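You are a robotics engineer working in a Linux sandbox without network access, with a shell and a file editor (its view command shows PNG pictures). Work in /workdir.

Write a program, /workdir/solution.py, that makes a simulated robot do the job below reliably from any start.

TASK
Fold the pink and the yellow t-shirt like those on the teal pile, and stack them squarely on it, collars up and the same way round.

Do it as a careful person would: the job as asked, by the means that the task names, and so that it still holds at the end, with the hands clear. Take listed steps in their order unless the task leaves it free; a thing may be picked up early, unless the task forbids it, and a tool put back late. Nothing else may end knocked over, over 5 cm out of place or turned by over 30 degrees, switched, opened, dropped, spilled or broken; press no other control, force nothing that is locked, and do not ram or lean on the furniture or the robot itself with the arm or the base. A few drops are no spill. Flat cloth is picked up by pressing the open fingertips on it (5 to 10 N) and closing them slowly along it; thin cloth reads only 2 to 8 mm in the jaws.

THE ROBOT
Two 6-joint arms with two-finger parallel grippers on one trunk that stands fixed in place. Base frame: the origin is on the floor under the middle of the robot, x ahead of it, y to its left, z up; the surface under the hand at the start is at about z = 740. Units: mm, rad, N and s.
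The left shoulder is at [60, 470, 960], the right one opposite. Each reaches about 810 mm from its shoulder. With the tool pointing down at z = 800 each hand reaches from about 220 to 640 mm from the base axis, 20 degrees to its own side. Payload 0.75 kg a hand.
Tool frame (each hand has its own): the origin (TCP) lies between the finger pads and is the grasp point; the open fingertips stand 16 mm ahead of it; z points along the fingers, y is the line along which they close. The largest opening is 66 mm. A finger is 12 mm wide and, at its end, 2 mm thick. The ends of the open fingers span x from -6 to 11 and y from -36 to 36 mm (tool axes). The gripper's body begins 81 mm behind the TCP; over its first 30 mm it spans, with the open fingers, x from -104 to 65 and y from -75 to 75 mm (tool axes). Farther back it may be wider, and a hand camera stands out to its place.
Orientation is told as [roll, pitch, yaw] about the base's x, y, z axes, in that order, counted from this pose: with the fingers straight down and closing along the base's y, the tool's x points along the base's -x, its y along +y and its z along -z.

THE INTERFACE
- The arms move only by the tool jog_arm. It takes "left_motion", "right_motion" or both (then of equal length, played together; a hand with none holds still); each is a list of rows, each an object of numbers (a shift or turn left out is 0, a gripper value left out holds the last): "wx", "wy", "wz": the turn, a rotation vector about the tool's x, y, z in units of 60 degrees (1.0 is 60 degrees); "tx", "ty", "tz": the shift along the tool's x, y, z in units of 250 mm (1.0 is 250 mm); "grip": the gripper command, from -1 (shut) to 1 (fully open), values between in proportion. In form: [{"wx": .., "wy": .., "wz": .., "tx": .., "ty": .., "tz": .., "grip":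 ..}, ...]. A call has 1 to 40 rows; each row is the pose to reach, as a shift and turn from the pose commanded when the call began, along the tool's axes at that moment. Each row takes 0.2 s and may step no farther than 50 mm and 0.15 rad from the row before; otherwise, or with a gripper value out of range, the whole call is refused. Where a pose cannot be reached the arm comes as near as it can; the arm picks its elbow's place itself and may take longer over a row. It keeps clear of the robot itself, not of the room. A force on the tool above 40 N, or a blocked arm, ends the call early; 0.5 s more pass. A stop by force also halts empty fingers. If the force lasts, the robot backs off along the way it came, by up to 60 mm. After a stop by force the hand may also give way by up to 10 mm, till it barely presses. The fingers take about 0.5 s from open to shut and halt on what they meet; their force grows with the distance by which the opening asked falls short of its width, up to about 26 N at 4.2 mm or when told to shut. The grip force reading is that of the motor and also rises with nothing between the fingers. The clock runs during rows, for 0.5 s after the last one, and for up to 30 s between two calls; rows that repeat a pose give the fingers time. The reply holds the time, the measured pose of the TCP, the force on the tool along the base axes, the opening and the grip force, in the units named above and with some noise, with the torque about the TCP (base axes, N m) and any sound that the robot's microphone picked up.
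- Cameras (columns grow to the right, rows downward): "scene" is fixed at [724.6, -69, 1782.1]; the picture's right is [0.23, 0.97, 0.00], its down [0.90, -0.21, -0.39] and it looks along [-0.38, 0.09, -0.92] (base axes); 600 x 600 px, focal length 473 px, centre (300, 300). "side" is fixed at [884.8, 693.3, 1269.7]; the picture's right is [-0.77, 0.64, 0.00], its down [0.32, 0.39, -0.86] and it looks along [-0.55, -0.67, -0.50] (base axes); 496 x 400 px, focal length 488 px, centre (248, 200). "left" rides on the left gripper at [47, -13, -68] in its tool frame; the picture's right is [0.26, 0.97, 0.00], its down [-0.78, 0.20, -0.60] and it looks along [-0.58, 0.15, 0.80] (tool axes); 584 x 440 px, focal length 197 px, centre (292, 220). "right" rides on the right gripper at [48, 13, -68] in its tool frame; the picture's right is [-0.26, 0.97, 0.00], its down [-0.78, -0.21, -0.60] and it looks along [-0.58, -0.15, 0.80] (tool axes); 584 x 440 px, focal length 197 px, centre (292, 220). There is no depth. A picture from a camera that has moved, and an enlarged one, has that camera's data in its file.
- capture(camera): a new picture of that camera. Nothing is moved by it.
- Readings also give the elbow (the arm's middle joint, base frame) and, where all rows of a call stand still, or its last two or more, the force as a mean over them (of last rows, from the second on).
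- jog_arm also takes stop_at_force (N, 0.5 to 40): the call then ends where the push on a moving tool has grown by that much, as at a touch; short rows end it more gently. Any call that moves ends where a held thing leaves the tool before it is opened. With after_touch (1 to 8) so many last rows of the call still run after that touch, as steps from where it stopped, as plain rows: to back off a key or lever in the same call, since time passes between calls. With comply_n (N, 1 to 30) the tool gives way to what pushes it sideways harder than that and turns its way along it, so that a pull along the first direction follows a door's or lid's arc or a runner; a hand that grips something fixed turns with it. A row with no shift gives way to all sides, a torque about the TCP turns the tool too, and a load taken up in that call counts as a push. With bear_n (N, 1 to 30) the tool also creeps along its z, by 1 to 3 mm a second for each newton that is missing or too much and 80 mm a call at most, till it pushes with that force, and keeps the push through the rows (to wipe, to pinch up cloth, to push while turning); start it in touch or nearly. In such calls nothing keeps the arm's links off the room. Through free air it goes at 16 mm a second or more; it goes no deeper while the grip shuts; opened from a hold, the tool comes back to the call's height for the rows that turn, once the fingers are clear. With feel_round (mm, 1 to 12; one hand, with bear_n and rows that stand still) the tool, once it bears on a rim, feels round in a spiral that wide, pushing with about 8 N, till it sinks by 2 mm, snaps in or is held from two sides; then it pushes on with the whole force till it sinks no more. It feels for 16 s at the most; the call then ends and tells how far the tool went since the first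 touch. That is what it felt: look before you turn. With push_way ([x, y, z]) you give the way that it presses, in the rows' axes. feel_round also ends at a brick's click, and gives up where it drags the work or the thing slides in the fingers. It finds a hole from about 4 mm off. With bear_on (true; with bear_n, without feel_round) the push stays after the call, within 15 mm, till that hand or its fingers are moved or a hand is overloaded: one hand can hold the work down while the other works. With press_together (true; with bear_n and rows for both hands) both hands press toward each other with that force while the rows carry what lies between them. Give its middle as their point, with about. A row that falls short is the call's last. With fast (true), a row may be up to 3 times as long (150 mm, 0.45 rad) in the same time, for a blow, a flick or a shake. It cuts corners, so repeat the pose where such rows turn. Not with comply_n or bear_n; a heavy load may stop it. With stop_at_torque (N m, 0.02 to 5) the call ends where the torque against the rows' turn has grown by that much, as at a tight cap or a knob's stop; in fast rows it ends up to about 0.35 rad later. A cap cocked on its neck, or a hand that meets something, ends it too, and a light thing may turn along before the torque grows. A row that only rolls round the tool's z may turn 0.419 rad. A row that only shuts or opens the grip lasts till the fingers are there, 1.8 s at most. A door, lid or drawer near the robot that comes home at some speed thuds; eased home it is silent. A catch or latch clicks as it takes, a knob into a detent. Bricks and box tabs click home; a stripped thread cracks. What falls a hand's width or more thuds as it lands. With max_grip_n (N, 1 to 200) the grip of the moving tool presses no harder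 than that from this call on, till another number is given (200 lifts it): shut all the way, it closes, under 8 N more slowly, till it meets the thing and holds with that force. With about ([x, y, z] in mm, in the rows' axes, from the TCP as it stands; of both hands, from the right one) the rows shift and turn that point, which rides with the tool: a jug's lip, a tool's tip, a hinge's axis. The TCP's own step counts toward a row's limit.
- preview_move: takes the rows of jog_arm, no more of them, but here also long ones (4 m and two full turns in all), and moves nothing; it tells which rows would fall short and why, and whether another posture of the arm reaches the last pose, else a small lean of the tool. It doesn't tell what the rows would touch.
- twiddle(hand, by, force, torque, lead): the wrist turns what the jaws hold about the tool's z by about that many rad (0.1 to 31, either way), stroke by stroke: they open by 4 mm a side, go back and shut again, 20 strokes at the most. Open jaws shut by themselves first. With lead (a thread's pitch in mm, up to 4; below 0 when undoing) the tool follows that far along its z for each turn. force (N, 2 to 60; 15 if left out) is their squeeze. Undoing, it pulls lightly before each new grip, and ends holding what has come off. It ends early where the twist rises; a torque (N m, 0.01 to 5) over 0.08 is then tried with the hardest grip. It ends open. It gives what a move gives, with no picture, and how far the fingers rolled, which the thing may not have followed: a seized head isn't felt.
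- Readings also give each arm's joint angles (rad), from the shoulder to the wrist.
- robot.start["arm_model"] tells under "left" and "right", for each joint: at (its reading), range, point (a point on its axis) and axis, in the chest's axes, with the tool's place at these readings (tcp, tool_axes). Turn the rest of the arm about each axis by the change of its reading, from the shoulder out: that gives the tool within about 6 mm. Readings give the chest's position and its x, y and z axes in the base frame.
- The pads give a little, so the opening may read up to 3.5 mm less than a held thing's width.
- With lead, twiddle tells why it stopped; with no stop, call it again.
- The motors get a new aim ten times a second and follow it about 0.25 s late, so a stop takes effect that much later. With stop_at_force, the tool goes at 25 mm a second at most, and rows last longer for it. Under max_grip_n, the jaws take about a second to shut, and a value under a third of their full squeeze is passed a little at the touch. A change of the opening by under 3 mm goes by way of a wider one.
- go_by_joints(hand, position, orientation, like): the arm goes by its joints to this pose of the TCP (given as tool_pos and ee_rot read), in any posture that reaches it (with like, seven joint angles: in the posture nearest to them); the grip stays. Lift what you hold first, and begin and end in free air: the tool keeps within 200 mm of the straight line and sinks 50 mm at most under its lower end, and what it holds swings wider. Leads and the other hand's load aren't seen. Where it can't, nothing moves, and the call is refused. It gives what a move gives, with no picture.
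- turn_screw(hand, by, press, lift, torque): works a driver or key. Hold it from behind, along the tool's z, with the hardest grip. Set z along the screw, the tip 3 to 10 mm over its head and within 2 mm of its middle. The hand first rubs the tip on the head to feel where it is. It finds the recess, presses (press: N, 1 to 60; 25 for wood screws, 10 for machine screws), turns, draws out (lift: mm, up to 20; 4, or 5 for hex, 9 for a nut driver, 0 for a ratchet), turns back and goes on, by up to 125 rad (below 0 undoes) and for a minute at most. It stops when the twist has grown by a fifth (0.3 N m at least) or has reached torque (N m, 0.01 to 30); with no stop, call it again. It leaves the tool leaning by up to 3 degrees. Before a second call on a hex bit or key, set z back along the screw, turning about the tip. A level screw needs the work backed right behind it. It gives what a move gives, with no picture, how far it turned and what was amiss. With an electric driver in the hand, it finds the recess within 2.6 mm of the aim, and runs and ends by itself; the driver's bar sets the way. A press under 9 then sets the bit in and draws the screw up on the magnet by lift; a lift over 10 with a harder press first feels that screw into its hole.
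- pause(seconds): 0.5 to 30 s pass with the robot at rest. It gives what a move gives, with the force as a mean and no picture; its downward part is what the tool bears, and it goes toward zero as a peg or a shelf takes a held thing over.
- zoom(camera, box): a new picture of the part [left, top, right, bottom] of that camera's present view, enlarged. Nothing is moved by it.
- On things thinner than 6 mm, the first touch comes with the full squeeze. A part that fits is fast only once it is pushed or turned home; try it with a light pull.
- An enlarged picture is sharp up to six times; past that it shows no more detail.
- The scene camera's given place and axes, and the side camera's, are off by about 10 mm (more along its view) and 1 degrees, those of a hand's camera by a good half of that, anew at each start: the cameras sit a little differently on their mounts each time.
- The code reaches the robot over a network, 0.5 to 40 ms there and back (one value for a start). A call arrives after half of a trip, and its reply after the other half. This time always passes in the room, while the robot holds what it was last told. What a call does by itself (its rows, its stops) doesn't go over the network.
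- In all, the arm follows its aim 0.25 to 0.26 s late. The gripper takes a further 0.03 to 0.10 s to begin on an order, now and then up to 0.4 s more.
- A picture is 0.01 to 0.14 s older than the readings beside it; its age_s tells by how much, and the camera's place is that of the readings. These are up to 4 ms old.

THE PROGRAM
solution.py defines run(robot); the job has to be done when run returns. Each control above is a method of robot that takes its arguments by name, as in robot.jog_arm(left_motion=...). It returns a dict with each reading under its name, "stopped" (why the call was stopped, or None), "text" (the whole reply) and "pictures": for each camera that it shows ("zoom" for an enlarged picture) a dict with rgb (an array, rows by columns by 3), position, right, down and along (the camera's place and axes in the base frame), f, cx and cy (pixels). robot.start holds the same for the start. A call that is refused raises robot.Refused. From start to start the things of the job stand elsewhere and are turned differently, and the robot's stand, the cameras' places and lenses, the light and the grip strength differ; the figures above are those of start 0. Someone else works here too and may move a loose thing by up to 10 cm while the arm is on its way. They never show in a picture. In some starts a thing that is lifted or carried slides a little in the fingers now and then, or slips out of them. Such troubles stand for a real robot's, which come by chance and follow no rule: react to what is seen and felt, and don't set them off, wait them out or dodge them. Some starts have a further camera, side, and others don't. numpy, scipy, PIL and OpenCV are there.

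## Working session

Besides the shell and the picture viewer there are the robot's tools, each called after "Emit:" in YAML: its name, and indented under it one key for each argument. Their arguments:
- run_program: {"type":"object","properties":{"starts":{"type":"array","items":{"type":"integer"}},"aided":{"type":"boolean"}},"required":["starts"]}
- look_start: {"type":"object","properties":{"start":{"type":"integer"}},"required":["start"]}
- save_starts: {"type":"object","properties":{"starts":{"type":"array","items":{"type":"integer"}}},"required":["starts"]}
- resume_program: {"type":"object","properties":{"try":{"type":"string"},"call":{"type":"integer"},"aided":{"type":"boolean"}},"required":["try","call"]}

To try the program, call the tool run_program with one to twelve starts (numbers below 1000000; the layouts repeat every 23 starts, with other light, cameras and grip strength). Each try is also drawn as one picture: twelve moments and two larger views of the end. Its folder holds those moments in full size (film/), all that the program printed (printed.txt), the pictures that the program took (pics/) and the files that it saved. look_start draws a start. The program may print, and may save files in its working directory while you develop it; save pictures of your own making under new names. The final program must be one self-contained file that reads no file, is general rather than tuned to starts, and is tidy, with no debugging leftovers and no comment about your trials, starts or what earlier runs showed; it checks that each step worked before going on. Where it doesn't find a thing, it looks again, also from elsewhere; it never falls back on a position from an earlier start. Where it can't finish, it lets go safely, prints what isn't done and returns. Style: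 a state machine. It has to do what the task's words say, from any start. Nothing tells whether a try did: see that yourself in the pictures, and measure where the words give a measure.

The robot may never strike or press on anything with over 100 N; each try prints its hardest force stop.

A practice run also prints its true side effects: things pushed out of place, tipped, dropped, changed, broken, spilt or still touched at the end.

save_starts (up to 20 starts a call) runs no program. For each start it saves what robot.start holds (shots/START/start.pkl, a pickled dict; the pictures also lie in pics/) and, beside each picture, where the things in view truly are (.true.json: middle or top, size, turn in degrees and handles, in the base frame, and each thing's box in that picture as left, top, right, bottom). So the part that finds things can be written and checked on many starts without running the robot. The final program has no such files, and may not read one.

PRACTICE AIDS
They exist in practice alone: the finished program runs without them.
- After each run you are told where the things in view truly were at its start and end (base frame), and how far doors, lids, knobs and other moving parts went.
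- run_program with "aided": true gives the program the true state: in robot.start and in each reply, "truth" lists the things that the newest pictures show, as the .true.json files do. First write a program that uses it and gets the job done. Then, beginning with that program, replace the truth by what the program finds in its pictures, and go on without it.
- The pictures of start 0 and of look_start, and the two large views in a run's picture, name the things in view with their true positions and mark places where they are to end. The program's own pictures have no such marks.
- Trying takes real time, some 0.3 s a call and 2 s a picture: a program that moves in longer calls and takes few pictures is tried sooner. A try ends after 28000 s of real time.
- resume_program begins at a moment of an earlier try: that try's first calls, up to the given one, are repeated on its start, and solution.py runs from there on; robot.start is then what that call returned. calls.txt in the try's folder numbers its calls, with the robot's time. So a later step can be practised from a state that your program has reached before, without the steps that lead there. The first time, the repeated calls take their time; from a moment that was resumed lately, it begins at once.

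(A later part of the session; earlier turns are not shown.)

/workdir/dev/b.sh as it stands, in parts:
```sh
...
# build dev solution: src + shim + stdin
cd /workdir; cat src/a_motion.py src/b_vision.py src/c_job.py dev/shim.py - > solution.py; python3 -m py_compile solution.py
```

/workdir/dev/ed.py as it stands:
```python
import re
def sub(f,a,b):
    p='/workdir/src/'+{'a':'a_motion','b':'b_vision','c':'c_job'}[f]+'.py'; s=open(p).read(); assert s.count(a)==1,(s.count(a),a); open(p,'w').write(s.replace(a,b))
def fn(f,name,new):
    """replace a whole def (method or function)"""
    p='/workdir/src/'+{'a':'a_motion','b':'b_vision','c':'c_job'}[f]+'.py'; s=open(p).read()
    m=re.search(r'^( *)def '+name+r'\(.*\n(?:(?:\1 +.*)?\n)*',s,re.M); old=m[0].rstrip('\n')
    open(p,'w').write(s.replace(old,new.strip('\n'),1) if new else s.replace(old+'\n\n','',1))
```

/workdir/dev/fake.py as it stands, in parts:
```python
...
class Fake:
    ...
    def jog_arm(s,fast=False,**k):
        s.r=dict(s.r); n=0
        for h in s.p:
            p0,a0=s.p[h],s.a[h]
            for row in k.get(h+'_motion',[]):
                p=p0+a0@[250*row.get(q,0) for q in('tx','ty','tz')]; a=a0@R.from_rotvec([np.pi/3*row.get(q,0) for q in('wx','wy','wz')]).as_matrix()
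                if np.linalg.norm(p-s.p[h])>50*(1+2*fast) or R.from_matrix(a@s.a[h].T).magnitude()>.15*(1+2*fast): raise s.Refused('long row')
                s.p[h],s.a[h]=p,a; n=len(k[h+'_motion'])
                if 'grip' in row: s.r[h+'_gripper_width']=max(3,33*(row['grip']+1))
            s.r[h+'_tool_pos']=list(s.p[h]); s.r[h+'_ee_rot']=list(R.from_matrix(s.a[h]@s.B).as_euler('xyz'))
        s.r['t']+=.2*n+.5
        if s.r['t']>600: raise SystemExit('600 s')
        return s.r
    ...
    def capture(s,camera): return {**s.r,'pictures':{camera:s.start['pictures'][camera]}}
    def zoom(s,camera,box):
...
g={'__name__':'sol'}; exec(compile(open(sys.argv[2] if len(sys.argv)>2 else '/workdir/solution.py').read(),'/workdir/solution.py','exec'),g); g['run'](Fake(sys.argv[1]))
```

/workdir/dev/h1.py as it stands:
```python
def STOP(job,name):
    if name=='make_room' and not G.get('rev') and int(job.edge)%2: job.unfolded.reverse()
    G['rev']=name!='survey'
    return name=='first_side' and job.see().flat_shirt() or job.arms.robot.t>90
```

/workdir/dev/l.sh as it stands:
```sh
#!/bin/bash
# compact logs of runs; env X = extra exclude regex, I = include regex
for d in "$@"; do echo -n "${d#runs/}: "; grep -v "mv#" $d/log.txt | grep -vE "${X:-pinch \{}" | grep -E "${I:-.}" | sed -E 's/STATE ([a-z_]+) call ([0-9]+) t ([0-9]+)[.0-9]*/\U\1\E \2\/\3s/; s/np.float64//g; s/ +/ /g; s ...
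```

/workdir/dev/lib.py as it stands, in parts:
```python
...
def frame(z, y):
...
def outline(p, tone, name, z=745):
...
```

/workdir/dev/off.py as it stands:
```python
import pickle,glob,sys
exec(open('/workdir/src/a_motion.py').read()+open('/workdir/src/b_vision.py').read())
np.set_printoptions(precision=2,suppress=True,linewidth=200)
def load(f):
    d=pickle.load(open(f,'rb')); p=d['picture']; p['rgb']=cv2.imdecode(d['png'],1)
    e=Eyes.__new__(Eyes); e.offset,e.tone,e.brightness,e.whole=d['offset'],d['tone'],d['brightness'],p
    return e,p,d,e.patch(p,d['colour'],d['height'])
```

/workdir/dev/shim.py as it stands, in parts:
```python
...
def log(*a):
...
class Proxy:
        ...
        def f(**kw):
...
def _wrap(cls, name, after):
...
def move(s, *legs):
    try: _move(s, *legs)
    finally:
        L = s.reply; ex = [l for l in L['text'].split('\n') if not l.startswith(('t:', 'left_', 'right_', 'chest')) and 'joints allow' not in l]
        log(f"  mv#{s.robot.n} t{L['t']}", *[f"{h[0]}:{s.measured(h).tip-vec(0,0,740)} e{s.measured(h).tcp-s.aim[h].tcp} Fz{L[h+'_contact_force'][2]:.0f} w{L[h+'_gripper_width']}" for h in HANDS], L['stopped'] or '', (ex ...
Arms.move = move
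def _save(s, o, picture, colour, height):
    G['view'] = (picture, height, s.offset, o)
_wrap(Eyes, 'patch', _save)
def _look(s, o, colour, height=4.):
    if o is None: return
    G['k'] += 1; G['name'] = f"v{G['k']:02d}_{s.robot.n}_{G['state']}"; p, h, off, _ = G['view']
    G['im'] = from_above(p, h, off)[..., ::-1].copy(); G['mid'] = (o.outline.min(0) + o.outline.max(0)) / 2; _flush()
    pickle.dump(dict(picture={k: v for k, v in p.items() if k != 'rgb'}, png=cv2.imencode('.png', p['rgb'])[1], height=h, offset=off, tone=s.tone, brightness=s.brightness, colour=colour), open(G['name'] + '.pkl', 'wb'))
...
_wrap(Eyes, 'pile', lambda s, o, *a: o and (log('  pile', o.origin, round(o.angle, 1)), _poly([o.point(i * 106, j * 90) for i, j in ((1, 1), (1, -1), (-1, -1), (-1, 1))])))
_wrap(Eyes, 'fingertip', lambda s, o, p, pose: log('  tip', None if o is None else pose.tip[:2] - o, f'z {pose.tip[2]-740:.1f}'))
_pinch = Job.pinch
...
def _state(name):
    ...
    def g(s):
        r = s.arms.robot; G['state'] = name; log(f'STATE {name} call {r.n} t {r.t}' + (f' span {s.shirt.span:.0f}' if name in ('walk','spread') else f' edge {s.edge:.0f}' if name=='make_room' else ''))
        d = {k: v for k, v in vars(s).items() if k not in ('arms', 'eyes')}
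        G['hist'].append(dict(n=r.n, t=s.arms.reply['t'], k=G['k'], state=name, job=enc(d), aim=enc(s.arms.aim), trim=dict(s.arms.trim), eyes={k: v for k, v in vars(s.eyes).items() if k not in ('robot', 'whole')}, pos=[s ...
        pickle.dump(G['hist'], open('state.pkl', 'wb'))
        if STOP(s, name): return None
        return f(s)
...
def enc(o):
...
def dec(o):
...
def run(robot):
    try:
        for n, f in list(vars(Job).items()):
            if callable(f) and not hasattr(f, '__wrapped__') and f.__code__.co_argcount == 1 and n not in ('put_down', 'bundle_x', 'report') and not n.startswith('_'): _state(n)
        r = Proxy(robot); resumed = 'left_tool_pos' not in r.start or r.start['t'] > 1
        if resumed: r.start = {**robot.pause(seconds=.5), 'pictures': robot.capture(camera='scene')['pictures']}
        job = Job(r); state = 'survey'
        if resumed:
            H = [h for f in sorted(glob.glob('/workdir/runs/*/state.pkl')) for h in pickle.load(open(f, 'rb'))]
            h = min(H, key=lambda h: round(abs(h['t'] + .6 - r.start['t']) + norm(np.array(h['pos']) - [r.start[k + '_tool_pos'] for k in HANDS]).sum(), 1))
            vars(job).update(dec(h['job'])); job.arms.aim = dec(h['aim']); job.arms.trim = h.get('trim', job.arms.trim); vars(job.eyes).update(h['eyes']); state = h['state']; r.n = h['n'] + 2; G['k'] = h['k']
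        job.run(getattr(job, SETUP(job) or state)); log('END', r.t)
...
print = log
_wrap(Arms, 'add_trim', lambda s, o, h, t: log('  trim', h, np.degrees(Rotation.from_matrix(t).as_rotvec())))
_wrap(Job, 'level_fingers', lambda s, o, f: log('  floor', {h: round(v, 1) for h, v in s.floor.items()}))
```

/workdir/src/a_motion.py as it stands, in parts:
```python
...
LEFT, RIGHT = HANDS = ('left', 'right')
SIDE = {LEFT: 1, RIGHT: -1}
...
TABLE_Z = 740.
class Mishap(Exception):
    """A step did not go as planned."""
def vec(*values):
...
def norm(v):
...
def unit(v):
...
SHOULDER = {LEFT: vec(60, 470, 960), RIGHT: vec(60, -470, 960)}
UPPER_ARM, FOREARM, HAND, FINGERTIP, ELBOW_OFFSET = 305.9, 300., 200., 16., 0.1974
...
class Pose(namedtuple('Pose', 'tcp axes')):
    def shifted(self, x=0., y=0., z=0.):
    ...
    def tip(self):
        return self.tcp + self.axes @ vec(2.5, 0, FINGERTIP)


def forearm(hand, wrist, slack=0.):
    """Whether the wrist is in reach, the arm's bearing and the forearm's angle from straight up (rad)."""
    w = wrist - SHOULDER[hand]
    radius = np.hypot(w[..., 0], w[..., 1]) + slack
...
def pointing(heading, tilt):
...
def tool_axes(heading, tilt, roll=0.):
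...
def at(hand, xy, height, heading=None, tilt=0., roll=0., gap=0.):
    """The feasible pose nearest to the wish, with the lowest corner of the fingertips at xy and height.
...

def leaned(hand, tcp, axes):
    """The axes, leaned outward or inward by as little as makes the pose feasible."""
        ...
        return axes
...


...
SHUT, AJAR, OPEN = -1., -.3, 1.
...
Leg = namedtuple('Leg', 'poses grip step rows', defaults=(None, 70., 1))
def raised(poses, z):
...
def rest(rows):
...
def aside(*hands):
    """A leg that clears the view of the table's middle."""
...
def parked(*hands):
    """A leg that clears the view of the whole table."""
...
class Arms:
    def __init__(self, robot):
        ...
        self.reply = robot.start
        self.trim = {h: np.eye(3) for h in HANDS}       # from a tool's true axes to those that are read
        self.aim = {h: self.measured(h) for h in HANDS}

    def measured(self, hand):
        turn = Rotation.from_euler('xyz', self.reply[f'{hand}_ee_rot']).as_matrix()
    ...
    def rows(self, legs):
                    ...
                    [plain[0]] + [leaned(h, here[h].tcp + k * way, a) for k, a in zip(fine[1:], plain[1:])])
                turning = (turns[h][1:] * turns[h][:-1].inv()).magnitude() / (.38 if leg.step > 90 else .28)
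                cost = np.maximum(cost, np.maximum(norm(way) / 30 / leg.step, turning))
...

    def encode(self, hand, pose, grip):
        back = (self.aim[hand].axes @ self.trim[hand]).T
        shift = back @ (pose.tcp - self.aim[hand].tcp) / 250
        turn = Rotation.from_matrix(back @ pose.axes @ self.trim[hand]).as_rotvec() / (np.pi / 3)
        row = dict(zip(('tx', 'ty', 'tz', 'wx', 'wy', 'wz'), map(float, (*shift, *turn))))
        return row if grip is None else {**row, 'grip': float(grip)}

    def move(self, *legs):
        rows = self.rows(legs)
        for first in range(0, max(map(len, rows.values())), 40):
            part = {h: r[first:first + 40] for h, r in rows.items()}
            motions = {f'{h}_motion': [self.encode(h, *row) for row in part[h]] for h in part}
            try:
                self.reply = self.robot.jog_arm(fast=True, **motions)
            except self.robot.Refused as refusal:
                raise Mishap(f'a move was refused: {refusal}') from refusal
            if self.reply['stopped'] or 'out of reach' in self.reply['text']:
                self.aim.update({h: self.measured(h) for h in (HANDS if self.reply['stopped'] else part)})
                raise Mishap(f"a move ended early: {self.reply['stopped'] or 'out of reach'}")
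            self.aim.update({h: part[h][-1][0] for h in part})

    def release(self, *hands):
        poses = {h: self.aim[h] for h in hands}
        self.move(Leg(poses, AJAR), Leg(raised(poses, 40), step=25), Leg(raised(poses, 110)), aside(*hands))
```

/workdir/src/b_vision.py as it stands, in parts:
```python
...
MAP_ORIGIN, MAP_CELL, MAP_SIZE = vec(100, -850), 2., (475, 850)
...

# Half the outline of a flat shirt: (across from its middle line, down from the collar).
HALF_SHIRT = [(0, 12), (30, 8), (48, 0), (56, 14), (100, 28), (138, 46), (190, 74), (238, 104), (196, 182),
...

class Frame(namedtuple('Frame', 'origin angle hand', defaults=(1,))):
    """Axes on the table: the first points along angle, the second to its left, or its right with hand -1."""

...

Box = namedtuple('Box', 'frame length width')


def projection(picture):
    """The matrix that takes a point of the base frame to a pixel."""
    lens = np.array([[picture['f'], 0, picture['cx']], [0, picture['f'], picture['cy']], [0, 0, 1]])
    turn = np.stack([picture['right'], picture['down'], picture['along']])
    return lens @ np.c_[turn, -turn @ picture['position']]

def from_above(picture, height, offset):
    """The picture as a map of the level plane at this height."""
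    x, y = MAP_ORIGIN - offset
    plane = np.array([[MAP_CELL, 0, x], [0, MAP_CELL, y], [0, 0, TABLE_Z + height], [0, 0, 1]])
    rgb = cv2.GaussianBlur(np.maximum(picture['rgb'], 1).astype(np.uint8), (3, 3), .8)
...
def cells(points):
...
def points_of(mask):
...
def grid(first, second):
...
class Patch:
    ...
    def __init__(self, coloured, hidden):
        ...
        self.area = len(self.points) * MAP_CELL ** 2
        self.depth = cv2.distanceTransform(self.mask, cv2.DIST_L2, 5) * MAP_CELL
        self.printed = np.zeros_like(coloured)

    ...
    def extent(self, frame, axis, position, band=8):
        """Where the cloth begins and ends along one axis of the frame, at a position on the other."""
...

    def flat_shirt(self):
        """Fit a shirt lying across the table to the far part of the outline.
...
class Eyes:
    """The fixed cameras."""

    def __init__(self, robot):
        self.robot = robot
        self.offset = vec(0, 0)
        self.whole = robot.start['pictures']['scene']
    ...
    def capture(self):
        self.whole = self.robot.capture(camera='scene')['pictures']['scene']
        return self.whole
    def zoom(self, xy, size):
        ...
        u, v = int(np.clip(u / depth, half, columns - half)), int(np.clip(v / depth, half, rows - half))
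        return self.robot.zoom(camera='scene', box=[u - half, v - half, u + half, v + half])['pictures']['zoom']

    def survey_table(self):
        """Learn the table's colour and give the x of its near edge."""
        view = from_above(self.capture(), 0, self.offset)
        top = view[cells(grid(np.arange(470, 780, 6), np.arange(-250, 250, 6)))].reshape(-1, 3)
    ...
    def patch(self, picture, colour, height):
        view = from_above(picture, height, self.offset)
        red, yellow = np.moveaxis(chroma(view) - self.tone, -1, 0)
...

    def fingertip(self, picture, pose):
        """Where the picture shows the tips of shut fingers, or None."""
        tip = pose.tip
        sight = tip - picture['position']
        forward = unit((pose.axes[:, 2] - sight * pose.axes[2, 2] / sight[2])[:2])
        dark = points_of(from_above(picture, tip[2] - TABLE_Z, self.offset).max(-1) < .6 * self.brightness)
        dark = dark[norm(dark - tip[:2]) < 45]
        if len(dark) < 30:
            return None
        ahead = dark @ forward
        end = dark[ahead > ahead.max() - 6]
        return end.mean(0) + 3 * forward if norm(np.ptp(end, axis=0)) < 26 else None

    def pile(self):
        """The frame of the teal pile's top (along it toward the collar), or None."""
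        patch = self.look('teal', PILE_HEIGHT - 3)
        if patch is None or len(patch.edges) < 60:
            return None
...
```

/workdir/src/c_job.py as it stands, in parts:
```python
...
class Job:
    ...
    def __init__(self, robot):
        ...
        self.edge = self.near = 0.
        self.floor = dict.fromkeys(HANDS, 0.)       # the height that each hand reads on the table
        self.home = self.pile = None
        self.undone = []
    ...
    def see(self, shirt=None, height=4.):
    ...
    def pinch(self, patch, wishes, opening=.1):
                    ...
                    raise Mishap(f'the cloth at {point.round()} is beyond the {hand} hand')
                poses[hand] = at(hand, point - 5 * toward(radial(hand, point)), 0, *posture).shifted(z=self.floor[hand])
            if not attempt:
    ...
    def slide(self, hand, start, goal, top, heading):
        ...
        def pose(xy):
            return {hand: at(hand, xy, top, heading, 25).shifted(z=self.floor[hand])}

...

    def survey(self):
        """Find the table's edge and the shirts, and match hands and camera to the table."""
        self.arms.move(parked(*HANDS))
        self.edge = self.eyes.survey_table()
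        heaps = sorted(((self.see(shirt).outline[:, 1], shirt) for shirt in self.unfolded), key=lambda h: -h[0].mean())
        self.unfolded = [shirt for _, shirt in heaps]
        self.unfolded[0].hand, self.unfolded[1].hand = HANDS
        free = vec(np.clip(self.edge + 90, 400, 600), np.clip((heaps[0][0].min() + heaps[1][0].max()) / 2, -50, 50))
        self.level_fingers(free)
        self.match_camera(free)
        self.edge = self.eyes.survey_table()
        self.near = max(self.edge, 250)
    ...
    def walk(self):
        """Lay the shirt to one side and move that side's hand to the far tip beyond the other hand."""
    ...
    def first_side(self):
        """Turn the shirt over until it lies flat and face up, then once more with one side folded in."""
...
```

```bash
cd /workdir && python3 - <<'E'
exec(open('dev/ed.py').read())
sub('a','''def leaned(hand, tcp, axes):''','''def with_joints_turned(hand, pose, turns):
    """The pose that results when the arm's first five joints are turned by these angles."""
    shoulder, wrist = SHOULDER[hand], pose.tcp - HAND * pose.axes[:, 2]
    bearing, slope = np.degrees(forearm(hand, wrist)[1:])
    along, level = pointing(bearing, 180 - slope), pointing(bearing + 90, 90)
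    points = shoulder, shoulder, wrist - FOREARM * along, wrist, wrist
    axes = np.stack([vec(0, 0, 1), level, level, along, unit(np.cross(along, pose.axes[:, 2]))])
    for point, turn in zip(points[::-1], Rotation.from_rotvec(axes * np.radians(turns)[:, None]).as_matrix()[::-1]):
        pose = Pose(point + turn @ (pose.tcp - point), turn @ pose.axes)
    return pose


def leaned(hand, tcp, axes):''')
E
python3 - <<'E'
exec(open('/workdir/dev/off.py').read())
np.set_printoptions(precision=1)
def P(h,x,y,z,hd,t,ro=0): return at(h,(x,y*SIDE[h]),z,None if hd is None else hd*SIDE[h],t,ro*SIDE[h])
def J(h,p,cam):
    A=np.zeros((3,17)); j=5*HANDS.index(h); A[:,j:j+5]=np.stack([with_joints_turned(h,p,e).tip-p.tip for e in np.eye(5)],1); z=A[2].copy(); z[16]=1
    s=p.tip-cam; A[:,10:13]=np.eye(3); A[:,13:16]=np.cross(np.eye(3),s).T*np.pi/180
    return np.vstack([A[:2]-np.outer(s[:2]/s[2],A[2]),z])
S=np.diag(np.r_[[1.1,.6,.6,2.7,2.7]*2,7,7,15,.7,.7,.7,2]**2)
W=[(650,180,0,None,30),(330,180,0,None,0),(500,-160,0,-70,30),(330,180,0,75-150,46),(420,-50,0,-85,52),(420,250,0,-85,52),(700,450,40,0,25),(420,300,60,-85,70)]
def rate(sees,touches):
    for cam in (vec(100,0,1800),vec(680,40,1800)):
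        A=np.vstack([J(h,P(h,*s),cam)[:2]/1.5 for h in HANDS for s in sees]+[J(h,P(h,*s),cam)[2:]/1.5 for h in HANDS for s in touches])
        C=np.linalg.inv(np.linalg.inv(S)+A.T@A) if len(sees) else S
        o=np.array([np.sqrt(np.diag(J(LEFT,P(LEFT,*w),cam)@C@J(LEFT,P(LEFT,*w),cam).T)) for w in W])
        print('  xy',norm(o[:,:2]),'z',o[:,2],'q',np.sqrt(np.diag(C))[:5])
T1=[(420,80,0,None,20)]; T3=[(420,90,0,None,-10),(420,70,0,-90,45),(560,80,0,None,40)]; T4=T3+[(500,110,0,10,35)]
S3=[(430,70,100,-95,80),(680,110,150,-55,80),(500,300,160,-90,80)]; S5=S3+[(600,300,160,45,80),(620,150,150,15,80)]
for s,t in (([],T1),(S3[:1],T1),(S3,T1),(S3,T3),(S3,T4),(S5[:4],T3),(S5,T4)): print(len(s),len(t)); rate(s,t)
E
```

```text
0 1
  xy [32.4 26.9 30.  25.5 28.  26.9 35.5 26.7] z [ 9.6  5.  11.   8.6  9.1  9.   9.  10.4] q [1.1 0.6 0.6 2.7 2.7]
  xy [27.  27.4 27.5 26.1 27.7 26.2 29.1 25.7] z [ 9.6  5.  11.   8.6  9.1  9.   9.  10.4] q [1.1 0.6 0.6 2.7 2.7]
1 1
  xy [13.7 13.8 11.9  8.3  8.6  5.8 16.2  6.1] z [ 2.1  2.6  2.8  8.5  6.9  8.8  1.8 10.2] q [0.6 0.4 0.5 2.1 2.4]
  xy [10.6 11.7  9.2  8.2  7.1  5.9 13.   6.6] z [2.  2.4 2.7 7.8 7.1 8.5 1.8 9.9] q [0.6 0.4 0.5 2.4 2.2]
3 1
  xy [7.6 7.8 6.4 4.  4.7 3.  8.5 2.2] z [1.9 1.5 2.2 4.2 4.  4.8 1.8 5.6] q [0.3 0.4 0.5 1.2 1.1]
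  xy [5.7 6.9 5.1 4.7 4.3 3.3 6.6 2.8] z [1.9 1.6 2.2 4.4 4.3 5.  1.8 5.9] q [0.3 0.4 0.5 1.5 1.1]
3 3
  xy [4.5 5.2 4.1 3.3 3.1 2.2 5.  1.9] z [1.3 0.9 1.5 1.5 1.4 1.6 1.2 1.9] q [0.3 0.3 0.5 0.8 0.5]
  xy [4.3 5.2 4.1 3.7 3.1 2.5 4.5 2.2] z [1.3 0.9 1.5 1.5 1.4 1.6 1.2 1.9] q [0.3 0.3 0.5 1.  0.5]
3 4
  xy [3.8 4.4 3.6 3.1 2.9 2.2 4.5 1.9] z [1.2 0.8 1.5 1.4 1.4 1.6 1.1 1.9] q [0.3 0.3 0.5 0.6 0.5]
  xy [3.2 4.  3.4 3.4 2.8 2.4 3.9 2.1] z [1.2 0.8 1.5 1.5 1.4 1.6 1.1 1.9] q [0.3 0.3 0.5 0.7 0.5]
4 3
  xy [2.3 2.8 2.9 3.1 2.5 2.1 3.2 1.8] z [1.2 0.8 1.4 1.2 1.1 1.2 1.1 1.4] q [0.2 0.3 0.5 0.3 0.4]
  xy [2.5 3.2 3.  3.3 2.6 2.4 3.4 2.1] z [1.2 0.8 1.4 1.3 1.2 1.3 1.1 1.5] q [0.2 0.3 0.5 0.5 0.4]
5 4
  xy [2.  2.5 2.6 2.8 2.4 2.  2.9 1.8] z [1.  0.8 1.2 1.  1.  1.1 0.9 1.3] q [0.2 0.3 0.5 0.2 0.3]
  xy [2.1 2.8 2.6 3.  2.4 2.3 3.1 2.1] z [1.  0.8 1.2 1.1 1.1 1.2 1.  1.4] q [0.2 0.3 0.5 0.4 0.3]
```

```bash
cd /workdir && python3 - <<'E'
exec(open('dev/ed.py').read())
sub('a','''        self.trim = {h: np.eye(3) for h in HANDS}       # from a tool's true axes to those that are read
''','''        self.offsets = {h: np.zeros(5) for h in HANDS}      # by how much each joint stands off its reading
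''')
fn('a','measured','''
    def read(self, hand):
        turn = Rotation.from_euler('xyz', self.reply[f'{hand}_ee_rot']).as_matrix()
        return Pose(vec(*self.reply[f'{hand}_tool_pos']), turn @ tool_axes(0, 0))

    def measured(self, hand):
        return with_joints_turned(hand, self.read(hand), self.offsets[hand])
''')
sub('a','''        self.aim = {h: self.measured(h) for h in HANDS}

''','''        self.sent = {h: self.read(h) for h in HANDS}        # the last commanded poses, as the robot reckons them
        self.aim = dict(self.sent)                          # and as they truly are

''')
fn('a','add_trim','''
    def set_offsets(self, offsets):
        self.offsets = offsets
        self.aim = {h: with_joints_turned(h, self.sent[h], offsets[h]) for h in HANDS}
''')
fn('a','encode','''
    def encode(self, hand, pose, grip):
        origin, axes = self.sent[hand]
        shift = axes.T @ (pose.tcp - origin) / 250
        turn = Rotation.from_matrix(axes.T @ pose.axes).as_rotvec() / (np.pi / 3)
        row = dict(zip(('tx', 'ty', 'tz', 'wx', 'wy', 'wz'), map(float, (*shift, *turn))))
        return row if grip is None else {**row, 'grip': float(grip)}
''')
fn('a','move','''
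    def move(self, *legs):
        rows = self.rows(legs)
        for first in range(0, max(map(len, rows.values())), 40):
            part = {h: rows[h][first:first + 40] for h in rows}
            sent = {h: [(with_joints_turned(h, pose, -self.offsets[h]), grip) for pose, grip in part[h]] for h in rows}
            motions = {f'{h}_motion': [self.encode(h, *row) for row in sent[h]] for h in rows}
            try:
                self.reply = self.robot.jog_arm(fast=True, **motions)
            except self.robot.Refused as refusal:
                raise Mishap(f'a move was refused: {refusal}') from refusal
            if self.reply['stopped'] or 'out of reach' in self.reply['text']:
                for h in HANDS if self.reply['stopped'] else rows:
                    self.aim[h], self.sent[h] = self.measured(h), self.read(h)
                raise Mishap(f"a move ended early: {self.reply['stopped'] or 'out of reach'}")
            for h in rows:
                self.aim[h], self.sent[h] = part[h][-1][0], sent[h][-1][0]
''')
sub('a','(.38 if leg.step > 90 else .28)','(.35 if leg.step > 90 else .28)')
sub('b','''def from_above(picture, height, offset):
    """The picture as a map of the level plane at this height."""
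    x, y = MAP_ORIGIN - offset
''','''def remounted(picture, error):
    """The picture with its camera shifted and turned by the six parts of the error."""
    turn = Rotation.from_rotvec(np.radians(error[3:])).as_matrix()
    return {**picture, 'position': picture['position'] + error[:3],
            **{axis: turn @ picture[axis] for axis in ('right', 'down', 'along')}}


def from_above(picture, height):
    """The picture as a map of the level plane at this height."""
    x, y = MAP_ORIGIN
''')
sub('b','''def remounted(''','''def pixel(picture, point):
    u, v, depth = projection(picture) @ vec(*point, 1)
    return vec(u, v) / depth


def remounted(''')
sub('b',"self.offset = vec(0, 0)","self.error = np.zeros(6)")
sub('b',"self.whole = self.robot.capture(camera='scene')['pictures']['scene']","self.whole = remounted(self.robot.capture(camera='scene')['pictures']['scene'], self.error)")
sub('b',"        return self.robot.zoom(camera='scene', box=[u - half, v - half, u + half, v + half])['pictures']['zoom']","        reply = self.robot.zoom(camera='scene', box=[u - half, v - half, u + half, v + half])\n        return remounted(reply['pictures']['zoom'], self.error)")
sub('b',"from_above(self.capture(), 0, self.offset)","from_above(self.capture(), 0)")
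sub('b',"from_above(picture, height, self.offset)","from_above(picture, height)")
sub('b','"""The fixed cameras."""','"""The scene camera."""')
fn('b','fingertip','''
    def fingertip(self, picture, pose):
        """The pixel at which the picture shows the tips of shut fingers, or None."""
        tip = pose.tip
        sight = tip - picture['position']
        forward = unit((pose.axes[:, 2] - sight * pose.axes[2, 2] / sight[2])[:2])
        view = from_above(picture, tip[2] - TABLE_Z)
        dark = points_of((view.max(-1) < .5 * self.brightness) & (view[..., 1] < 1.4 * view[..., 0] + 8))
        dark = dark[norm(dark - tip[:2]) < 70]
        if len(dark) < 30:
            return None
        ahead = dark @ forward
        end = dark[ahead > ahead.max() - 6]
        if norm(np.ptp(end, axis=0)) > 26 or norm(end - tip[:2]).max() > 67:
            return None
        return pixel(picture, vec(*(end.mean(0) + 4 * forward), tip[2]))
''')
fn('c','level_fingers','''
    def feel_table(self, poses):
        """Lower the shut fingers step by step until the table holds them; gives each hand's reading there."""
        arms, touches = self.arms, {}
        arms.move(Leg(raised(poses, 70), SHUT, step=110), Leg(raised(poses, 22), rows=2))
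        for height in range(15, -42, -7):
            before = {h: arms.measured(h).tip[2] for h in poses if h not in touches}
            if before:
                arms.move(Leg({h: poses[h].shifted(z=height) for h in before}))
                touches.update({h: arms.read(h) for h in before if before[h] - arms.measured(h).tip[2] < 2.5
                                and arms.reply[f'{h}_contact_force'][2] > 5})
        arms.move(Leg(raised(poses, 70)))
        return touches.items()
''')
fn('c','match_camera','''
    def calibrate(self):
        """Show the fingertips to the camera and touch the table, to learn the errors of the joints and the camera."""
        arms, eyes, (x, y) = self.arms, self.eyes, self.free
        sightings, touches = [], []
        for roll, places in ((-90, [(620, 300, 45), (x + 90, 130, 15)]),
                             (90, [(x + 40, 300, -90), (690, 110, -55), (x + 20, 75, -95)])):
            arms.move(aside(*HANDS))
            for out, across, heading in places:
                arms.move(Leg({h: at(h, (out, across * SIDE[h]), 170, heading * SIDE[h], 80, roll * SIDE[h])
                               for h in HANDS}, SHUT, step=110), rest(1))
                picture = eyes.zoom((out, 0), 2.5 * across + 330)
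                sightings += [(h, arms.read(h), picture, eyes.fingertip(picture, arms.read(h))) for h in HANDS]
        sightings = [sighting for sighting in sightings if sighting[3] is not None]
        arms.move(Leg({h: at(h, (x, y + 130 * SIDE[h]), 200) for h in HANDS}, step=110))
        for out, across, heading, tilt in ((0, 110, -45, -10), (0, 70, -90, 45), (60, 80, -40, 40), (50, 110, 5, 30)):
            touches += self.feel_table({h: at(h, (x + out, y + across * SIDE[h]), 0, heading * SIDE[h], tilt)
                                        for h in HANDS})
        offsets, eyes.error = fit_errors(sightings, touches)
        arms.set_offsets(offsets)
        arms.move(aside(*HANDS), parked(*HANDS))
        self.edge = eyes.survey_table()
        self.near = max(self.edge, 250)
        self.home = eyes.pile()
        return self.make_room
''')
fn('c','survey','''
    def survey(self):
        """Find the table's edge, the shirts and a free place between them."""
        self.arms.move(parked(*HANDS))
        self.edge = self.eyes.survey_table()
        spans = {shirt: self.see(shirt).outline[:, 1] for shirt in self.unfolded}
        left, right = self.unfolded = sorted(spans, key=lambda shirt: -spans[shirt].mean())
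        left.hand, right.hand = HANDS
        self.free = vec(max(self.edge + 80, 410), np.clip((spans[left].min() + spans[right].max()) / 2, -50, 50))
        return self.calibrate
''')
sub('c',"        self.floor = dict.fromkeys(HANDS, 0.)       # the height that each hand reads on the table\n        self.home = self.pile = None","        self.free = self.home = self.pile = None")
sub('c',"0, *posture).shifted(z=self.floor[hand])","0, *posture)")
sub('c',"heading, 25).shifted(z=self.floor[hand])}","heading, 25)}")
s=open('src/b_vision.py').read()
s+='''def fit_errors(sightings, touches):
    """The joint offsets and the camera error that best explain where fingertips were seen and met the table."""
    usual = vec(*[1.1, .6, .6, 2.7, 2.7] * 2, 7, 7, 15, .7, .7, .7)

    def split(q):
        return dict(zip(HANDS, (q * usual)[:10].reshape(2, 5))), (q * usual)[10:]

    def misfit(q):
        offsets, error = split(q)
        seen = [(pixel(remounted(picture, error), with_joints_turned(h, pose, offsets[h]).tip) - spot) * 900 / picture['f']
                for h, pose, picture, spot in sightings]
        felt = [with_joints_turned(h, pose, offsets[h]).lowest - TABLE_Z for h, pose in touches]
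        return np.concatenate([1.5 * q, felt, *seen])

    q = least_squares(misfit, np.zeros(16), loss='soft_l1', f_scale=4, ftol=1e-3).x
    return split(least_squares(misfit, q, loss='cauchy', f_scale=4, ftol=1e-4).x)


'''
open('src/b_vision.py','w').write(s)
sub('a','''        return self.tcp + self.axes @ vec(2.5, 0, FINGERTIP)
''','''        return self.tcp + self.axes @ vec(2.5, 0, FINGERTIP)

    @property
    def lowest(self):
        return self.tip[2] - 8.5 * abs(self.axes[2, 0])
''')
s=open('dev/shim.py').read()
s=s.replace("(picture, height, s.offset, o)","(picture, height, 0, o)").replace("from_above(p, h, off)","from_above(p, h)").replace("trim=dict(s.arms.trim)","sent=enc(s.arms.sent), offsets=s.arms.offsets").replace("job.arms.trim = h.get('trim', job.arms.trim)","job.arms.sent = dec(h['sent']); job.arms.offsets = h['offsets']")
s='\n'.join(l for l in s.split('\n') if not l.startswith(("_wrap(Arms, 'add_trim'","_wrap(Job, 'level","_wrap(Eyes, 'fingertip'")))
s+='''_fe = fit_errors
def fit_errors(S, T):
    o, e = _fe(S, T); f = lambda a: ','.join('%.1f' % v for v in a); g = lambda a: ','.join('%.0f' % v for v in a)
    log('  cal', f(o[LEFT]), f(o[RIGHT]), f(e))
    log('  res', g(norm(pixel(remounted(p, e), with_joints_turned(h, q, o[h]).tip) - u) * 900 / p['f'] for h, q, p, u in S), g(with_joints_turned(h, q, o[h]).lowest - 740 for h, q in T))
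    return o, e
'''
open('dev/shim.py','w').write(s)
s=open('dev/off.py').read().replace("e.offset,e.tone","e.error,e.tone").replace("=d['offset'],","=np.zeros(6),"); open('dev/off.py','w').write(s)
s=open('dev/fake.py').read().replace("            s.r[h+'_tool_pos']=list(s.p[h]);","            z=max(0,740-(s.p[h]+s.a[h]@[2.5,0,16])[2]+8.5*abs(s.a[h][2,0])); s.r[h+'_contact_force']=[0,0,1.5*z]\n            s.r[h+'_tool_pos']=list(s.p[h]+[0,0,z]);"); open('dev/fake.py','w').write(s)
E
dev/b.sh < dev/h1.py && time python3 dev/fake.py 15 && dev/l.sh /tmp/fake | cut -c1-500; grep -B3 "ended early" runs/053_start{8,19,22}/log.txt -h | cut -c1-250
```

```text
/tmp/fake: SURVEY 0/0s;CALIBRATE 6/1s; cal 0.0,0.0,0.0,0.0,0.0 0.0,0.0,0.0,0.0,0.0 0.0,0.0,0.0,0.0,0.0,0.0; res 0,0,0,0,0,0,0,0; pile [ 678 -439] 0.0;MAKE_ROOM 47/35s edge 288;PICK 53/42s;TRAIL 58/45s;trail: the trailing end is out of reach;PICK 64/58s;TRAIL 69/60s;trail: the trailing end is out of reach;PICK 75/73s;TRAIL 80/76s;trail: the trailing end is out of reach;PICK 86/88s;TRAIL 91/91s;END 91.39999999999999;
  pinch {'left': array([508., -26.])}
  mv#45 t57.2 l:[513. -20.  32.] e[ 3.  8. -9.] Fz2 w39.3 r:[ 245. -119.   20.] e[3. 3. 5.] Fz3 w2.3  
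  mv#47 t58.9 l:[529. -15.  -3.] e[0. 0. 0.] Fz1 w0.1 r:[ 245. -120.   20.] e[0. 0. 0.] Fz0 w2.3 stopped in row 4 (left hand): the force on the tool passed its limit at 40 N (the readings are from after the stop); the commanded pose is now the measur
walk: a move ended early: stopped in row 4 (left hand): the force on the tool passed its limit at 40 N (the readings are from after the stop); the commanded pose is now the measured one
  mv#48 t61.7 l:[331. 475. 234.] e[0. 0. 0.] Fz-3 w0.1 r:[ 246. -116.  153.] e[0. 0. 0.] Fz0 w0.1 stopped in row 8 (right hand): the held thing left the tool; the commanded pose is now the measured one (['stops so far: 1, the hardest at 40 N', 'stopp
put_down: a move ended early: stopped in row 8 (right hand): the held thing left the tool; the commanded pose is now the measured one
--
  mv#66 t86.2 l:[477. 222. 363.] e[ -3. -18.  -3.] Fz4 w2.0 r:[ 471. -220.  360.] e[-8. 19. -6.] Fz3 w1.1  (['stops so far: 1, the hardest at 40 N'], [[0.541, -0.12, 0.0, 1.758, -0.016, 0.641, 0.016], [0.529, -0.131, 0.0, 1.777, 0.065, 0.635, -0.096]
STATE walk call 66 t 86.2 span 442
  mv#67 t90.8 l:[342. 296. 115.] e[0. 0. 0.] Fz-0 w2.0 r:[ 336. -123.  113.] e[0. 0. 0.] Fz-6 w0.0 stopped in row 19 (right hand): the held thing left the tool; the commanded pose is now the measured one (['stops so far: 1, the hardest at 40 N', 'sto
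walk: a move ended early: stopped in row 19 (right hand): the held thing left the tool; the commanded pose is now the measured one
--
  pinch {'left': array([688., 158.])}
  mv#56 t76.3 l:[693. 155.  53.] e[ 3. -2.  3.] Fz2 w39.6 r:[399. 102.  18.] e[2. 1. 0.] Fz3 w2.1  
  mv#58 t77.7 l:[694. 159.   2.] e[0. 0. 0.] Fz1 w53.4 r:[399. 102.  18.] e[0. 0. 0.] Fz0 w2.1 stopped in row 4 (left hand): the force on the tool passed its limit at 40 N (the readings are from after the stop); the commanded pose is now the measured
walk: a move ended early: stopped in row 4 (left hand): the force on the tool passed its limit at 40 N (the readings are from after the stop); the commanded pose is now the measured one
--
  mv#26 t30.3 l:[351. 386.  39.] e[ 1. -7.  2.] Fz4 w4.9 r:[ 327. -481.  242.] e[-3. -1. -3.] Fz-1 w0.0  
  pinch {'right': array([206.,  38.])}
  mv#29 t32.5 l:[351. 386.  38.] e[0. 0. 0.] Fz1 w4.9 r:[227. -23. 100.] e[0. 0. 0.] Fz-2 w41.4 stopped in row 7 (right hand): the arm was blocked (arm near the robot's body); the commanded pose is now the measured one (['stops so far: 1', "stopped i
trail: a move ended early: stopped in row 7 (right hand): the arm was blocked (arm near the robot's body); the commanded pose is now the measured one
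real	0m3.438s
user	0m3.499s
sys	0m0.190s
```

```bash
cd /workdir && F='trail|walk|first' N=4 python3 dev/g.py 190 8 runs/053*
```

```text
(no output)
```

View /workdir/view/t.png

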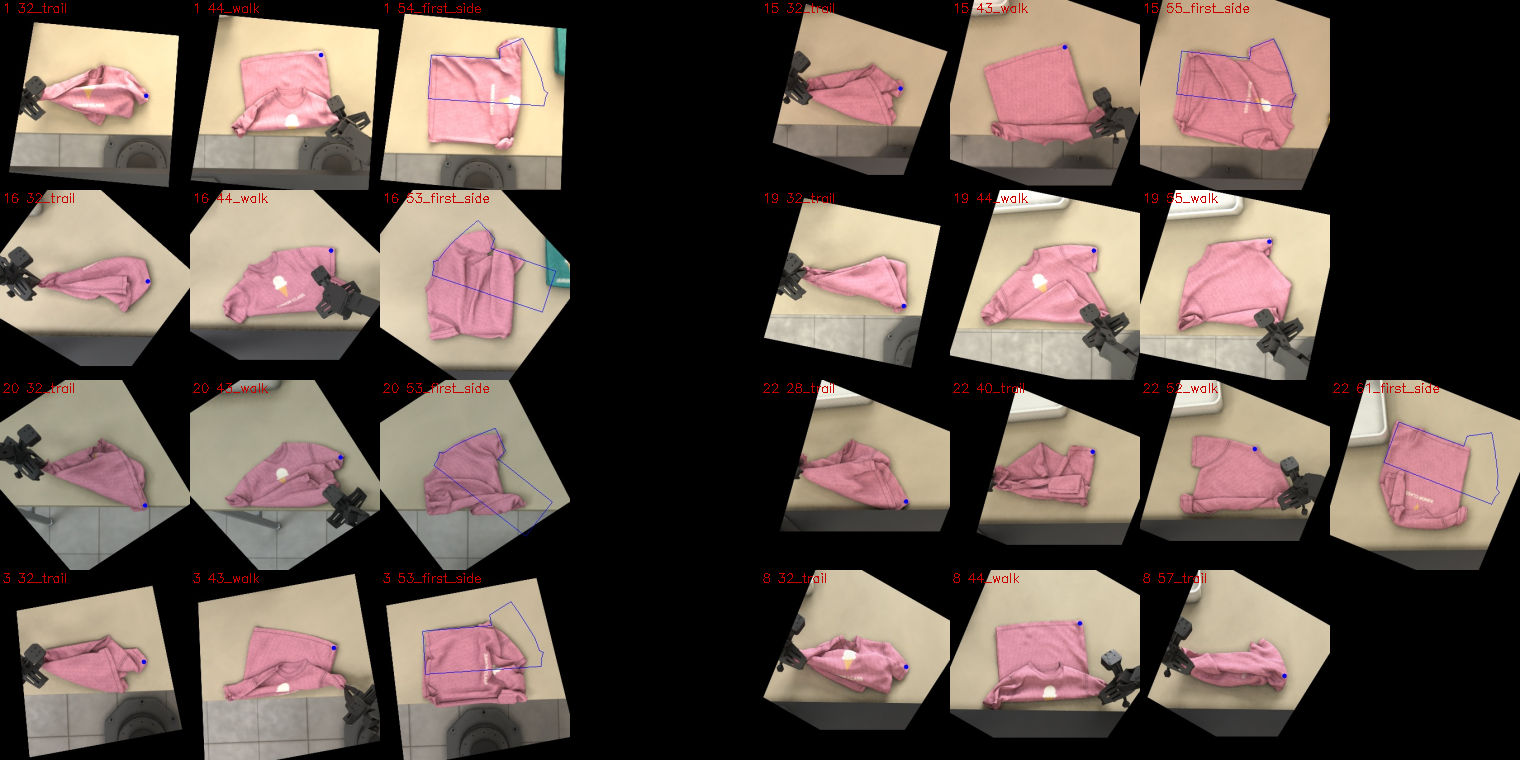

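```bash
cd /workdir && python3 - <<'E'
exec(open('dev/ed.py').read())
s=open('src/b_vision.py').read()
a=s.index("# Half the outline"); b=s.index("class Frame(")
s=s[:a]+'''

def seam(*corners):
    """Points 8 mm apart along a line on the flat shirt, each as (down from the collar, across from the middle)."""
    corners = np.array(corners, float)
    run = np.r_[0, np.cumsum(norm(np.diff(corners, axis=0)))]
    return np.stack([np.interp(np.arange(0, run[-1], 8), run, values) for values in corners.T], -1)


SHOULDER_LINE = seam((24, -85), (14, -56), (0, -48), (8, -30), (12, 0), (8, 30), (0, 48), (14, 56), (28, 100),
                     (46, 138), (74, 190), (104, 238), (150, 213))
HEM_LINE = seam((330, -156), (427, -155), (427, 155), (330, 156))
SIDE_LINE = np.r_[seam((427, -20), (427, 155), (210, 158)), seam((170, 202), (104, 238)),
                  seam((46, 138), (28, 100), (14, 56), (0, 48), (8, 30), (12, 0))]


'''+s[b:]
open('src/b_vision.py','w').write(s.replace('42.\n\n\n\n','42.\n\n\n'))
sub('b',"        self.depth = cv2.distanceTransform(self.mask, cv2.DIST_L2, 5) * MAP_CELL\n","""        within, without = (cv2.distanceTransform(mask, cv2.DIST_L2, 5) for mask in (self.mask, 1 - self.mask))
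        self.depth = (within - without) * MAP_CELL
""")
fn('b','flat_shirt','''
    def find(self, line, hand, angles):
        """Lay a line of the flat shirt on the outline; gives the share of it that fits, and the shirt's frame."""
        inner = line + 25 * (vec(200, 0) - line) / norm(vec(200, 0) - line)[:, None]
        starts = []
        for angle in angles:
            turned = Frame(vec(0, 0), angle, hand)
            origins = self.outline[::3, None] - turned.point(*line[len(line) // 3])
            on, beside = (self.depth[cells(origins + turned.point(*points.T))] for points in (line, inner))
            cost = (np.minimum(np.abs(on), 16) + 16 * (beside < 0)).mean(1)
            starts.append((cost.min(), *origins[cost.argmin(), 0], angle))

        def misfit(q):
            places = (Frame(q[:2], q[2], hand).point(*line.T) - MAP_ORIGIN) / MAP_CELL
            return ndimage.map_coordinates(self.depth, places.T[::-1], order=1, output=float, mode='nearest')

        fit = least_squares(misfit, min(starts)[1:], loss='cauchy', f_scale=4, x_scale=[1, 1, .3])
        return Match(np.interp(np.abs(fit.fun), [5, 15], [1, 0]).mean(), Frame(fit.x[:2], fit.x[2], hand))

    def far_side(self):
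        """How well the outline shows the far half of a shirt that lies across the table."""
        return best(self.find(SIDE_LINE, hand, np.arange(-36, 37, 3) - 90 * hand) for hand in (1, -1))

    def far_hem(self):
        return self.find(HEM_LINE, 1, np.arange(-36, 37, 3))

    def far_shoulder(self, side):
        """How well the outline shows a collar, and the shoulder and sleeve to this side of it (1 is left)."""
        return self.find(SHOULDER_LINE, -side, np.arange(-60, 61, 3) + 180)
''')
sub('b',"Box = namedtuple('Box', 'frame length width')\n","""Box = namedtuple('Box', 'frame length width')
Match = namedtuple('Match', 'share frame')


def best(matches):
    return max(matches, key=lambda match: match.share)
""")
E
cat > dev/t_find.py <<'E'
exec(open('/workdir/dev/off.py').read())
import time
ims=[]
for f in sys.argv[1:]:
    e,p,d,pa=load(f); im=from_above(p,4)[...,::-1].copy(); t=time.time()
    R=[('S',pa.far_side(),SIDE_LINE),('H',pa.far_hem(),HEM_LINE),('L',pa.far_shoulder(1),SHOULDER_LINE),('R',pa.far_shoulder(-1),SHOULDER_LINE)]; t=time.time()-t
    n,m,line=max(R,key=lambda r:r[1].share)
    for q in m.frame.point(*line.T): cv2.circle(im,tuple(int(v) for v in cells(q)[::-1]),1,(255,0,0),-1)
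    r,c=cells(pa.middle); im=np.pad(im,((160,160),(160,160),(0,0)))[r:r+320,c+20:c+300].transpose(1,0,2)[::-1,::-1]; im=cv2.resize(im,(192,168),interpolation=cv2.INTER_AREA)
    cv2.putText(im,' '.join('%s%.0f'%(n,100*m.share) for n,m,_ in R),(2,13),0,.5,(0,0,255),1); ims.append(im)
ims+=[ims[0]*0]*(-len(ims)%7); print(t)
cv2.imwrite('/workdir/view/t.png',np.vstack([np.hstack(ims[i:i+7]) for i in range(0,len(ims),7)]))
E
python3 dev/t_find.py runs/05[13]*/v*{walk,first_side}.pkl
```

```text
0.15574216842651367
```

View /workdir/view/t.png

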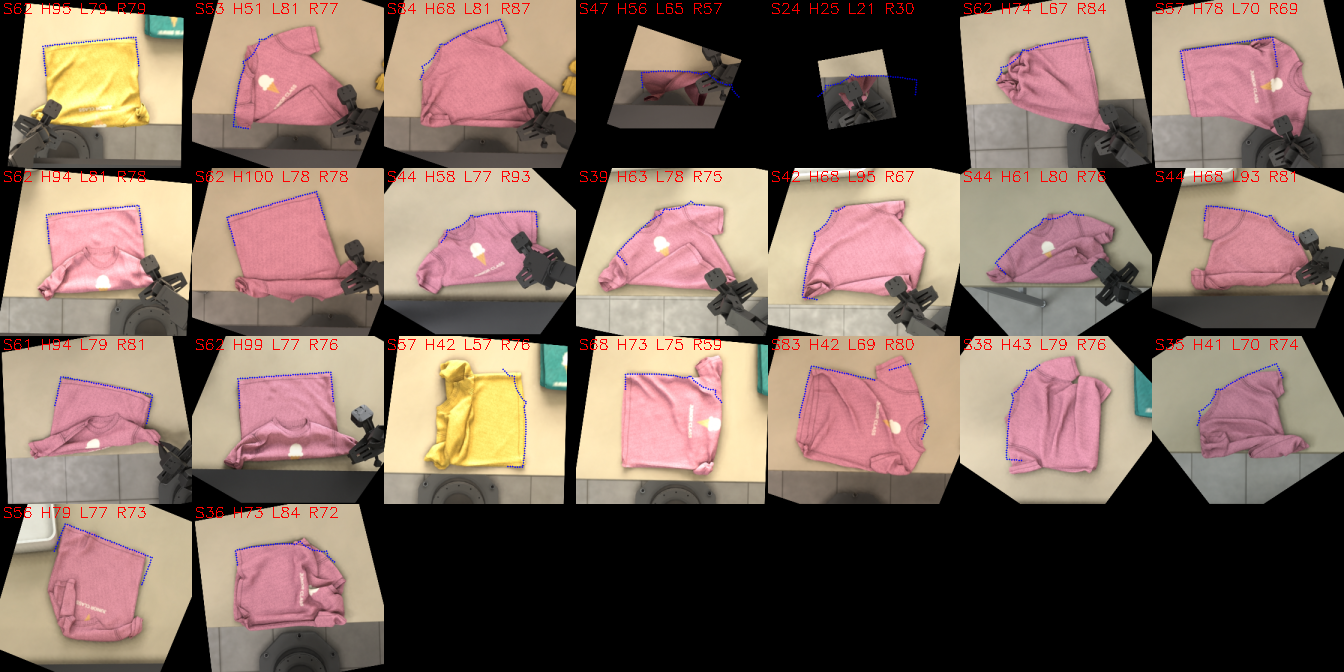

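```bash
cd /workdir && cat > dev/t_col.py <<'E'
exec(open('/workdir/dev/off.py').read())
half=[(10,0),(8,22),(2,40),(0,48),(8,55),(17,62),(23,76),(31,100)]
line=seam(*[(a,-b) for a,b in half[::-1]],*half[1:]); line=np.r_[line,(line[1:]+line[:-1])/2]
def find(self,line):
    starts=[]; inner=line[::4]+vec(25,0)
    for angle in np.arange(70,291,3):
        t=Frame(vec(0,0),angle); o=self.edges[:,None]-t.point(10,0)
        cost=np.minimum(np.abs(self.depth[cells(o+t.point(*line.T))]),12).mean(1)+12*(self.depth[cells(o+t.point(*inner.T))]<0).mean(1)
        starts.append((cost.min(),*o[cost.argmin(),0],angle))
    def misfit(q): return ndimage.map_coordinates(self.depth,((Frame(q[:2],q[2]).point(*line.T)-MAP_ORIGIN)/MAP_CELL).T[::-1],order=1,output=float,mode='nearest')
    f=least_squares(misfit,min(starts)[1:],loss='cauchy',f_scale=4,x_scale=[1,1,.3]); return np.abs(f.fun).mean(),Frame(f.x[:2],f.x[2])
ims=[]
for f in sys.argv[1:]:
    e,p,d,pa=load(f); r,fr=find(pa,line)
    G=fr.point(*grid(np.arange(-130,130,1.3),np.arange(-25,70,1.3)).T[::-1]); u=np.c_[G.reshape(-1,2),np.full(G[...,0].size,744),np.ones(G[...,0].size)]@projection(p).T; u=(u[:,:2]/u[:,2:]).reshape(G.shape).astype(np.float32)
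    im=cv2.remap(p['rgb'][...,::-1].copy(),u[...,0],u[...,1],1)
    for a,b in line: im[int((a+25)/1.3),int((b+130)/1.3)]=(255,0,0)
    cv2.putText(im,'%.1f %.0f'%(r,fr.angle-180),(2,13),0,.5,(0,0,255),1); ims.append(im)
ims+=[ims[0]*0]*(-len(ims)%6)
cv2.imwrite('/workdir/view/t.png',np.vstack([np.hstack(ims[i:i+6]) for i in range(0,len(ims),6)]))
E
python3 dev/t_col.py runs/05[13]*/v*{walk,first_side}.pkl
```

```text
(no output)
```

View /workdir/view/t.png

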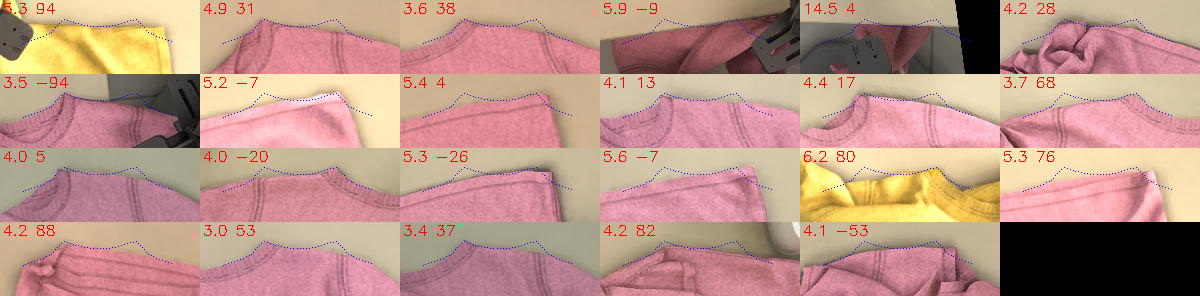

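```bash
cd /workdir && python3 - <<'E'
exec(open('/workdir/dev/off.py').read())
ims=[]
for f,k in(('runs/053_start22/v*walk.pkl',1),('runs/053_start16/v*walk.pkl',-1),('runs/053_start15/v*first_side.pkl',0)):
    e,p,d,pa=load(glob.glob(f)[0]); fr=(pa.far_shoulder(k) if k else pa.far_side()).frame
    G=fr.point(*grid(np.arange(-130,260,1.),np.arange(-25,200,1.)).T[::-1]); u=np.c_[G.reshape(-1,2),np.full(G[...,0].size,744),np.ones(G[...,0].size)]@projection(p).T; u=(u[:,:2]/u[:,2:]).reshape(G.shape).astype(np.float32)
    im=cv2.remap(p['rgb'][...,::-1].copy(),u[...,0],u[...,1],1); im[25::50,::3]=0; im[::3,30::50]=0
    for a,b in SHOULDER_LINE: cv2.circle(im,(int(b+130),int(a+25)),1,(255,0,0),-1)
    ims.append(im); print([round(pa.extent(fr,0,w,2)[0]) for w in range(-100,241,10)])
cv2.imwrite('/workdir/view/t.png',np.hstack(ims))
E
```

```text
[22, 16, 10, 2, 6, 10, 12, 12, 12, 12, 10, 9, 6, 2, 1, 10, 16, 18, 23, 26, 30, 33, 38, 42, 46, 53, 57, 63, 70, 75, 80, 86, 93, 100, 108]
[27, 16, 11, 7, -1, 0, 6, 9, 10, 12, 13, 13, 12, 8, 2, 7, 13, 17, 22, 25, 30, 34, 38, 43, 47, 50, 57, 60, 66, 73, 82, 87, 93, 102, 105]
[15, 13, 10, 8, 6, 2, -4, -6, 1, 7, 10, 14, 14, 16, 17, 15, 14, 11, 16, 24, 31, 35, 42, 48, 52, 57, 61, 67, 74, 83, 89, 97, 106, 114, 123]
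```

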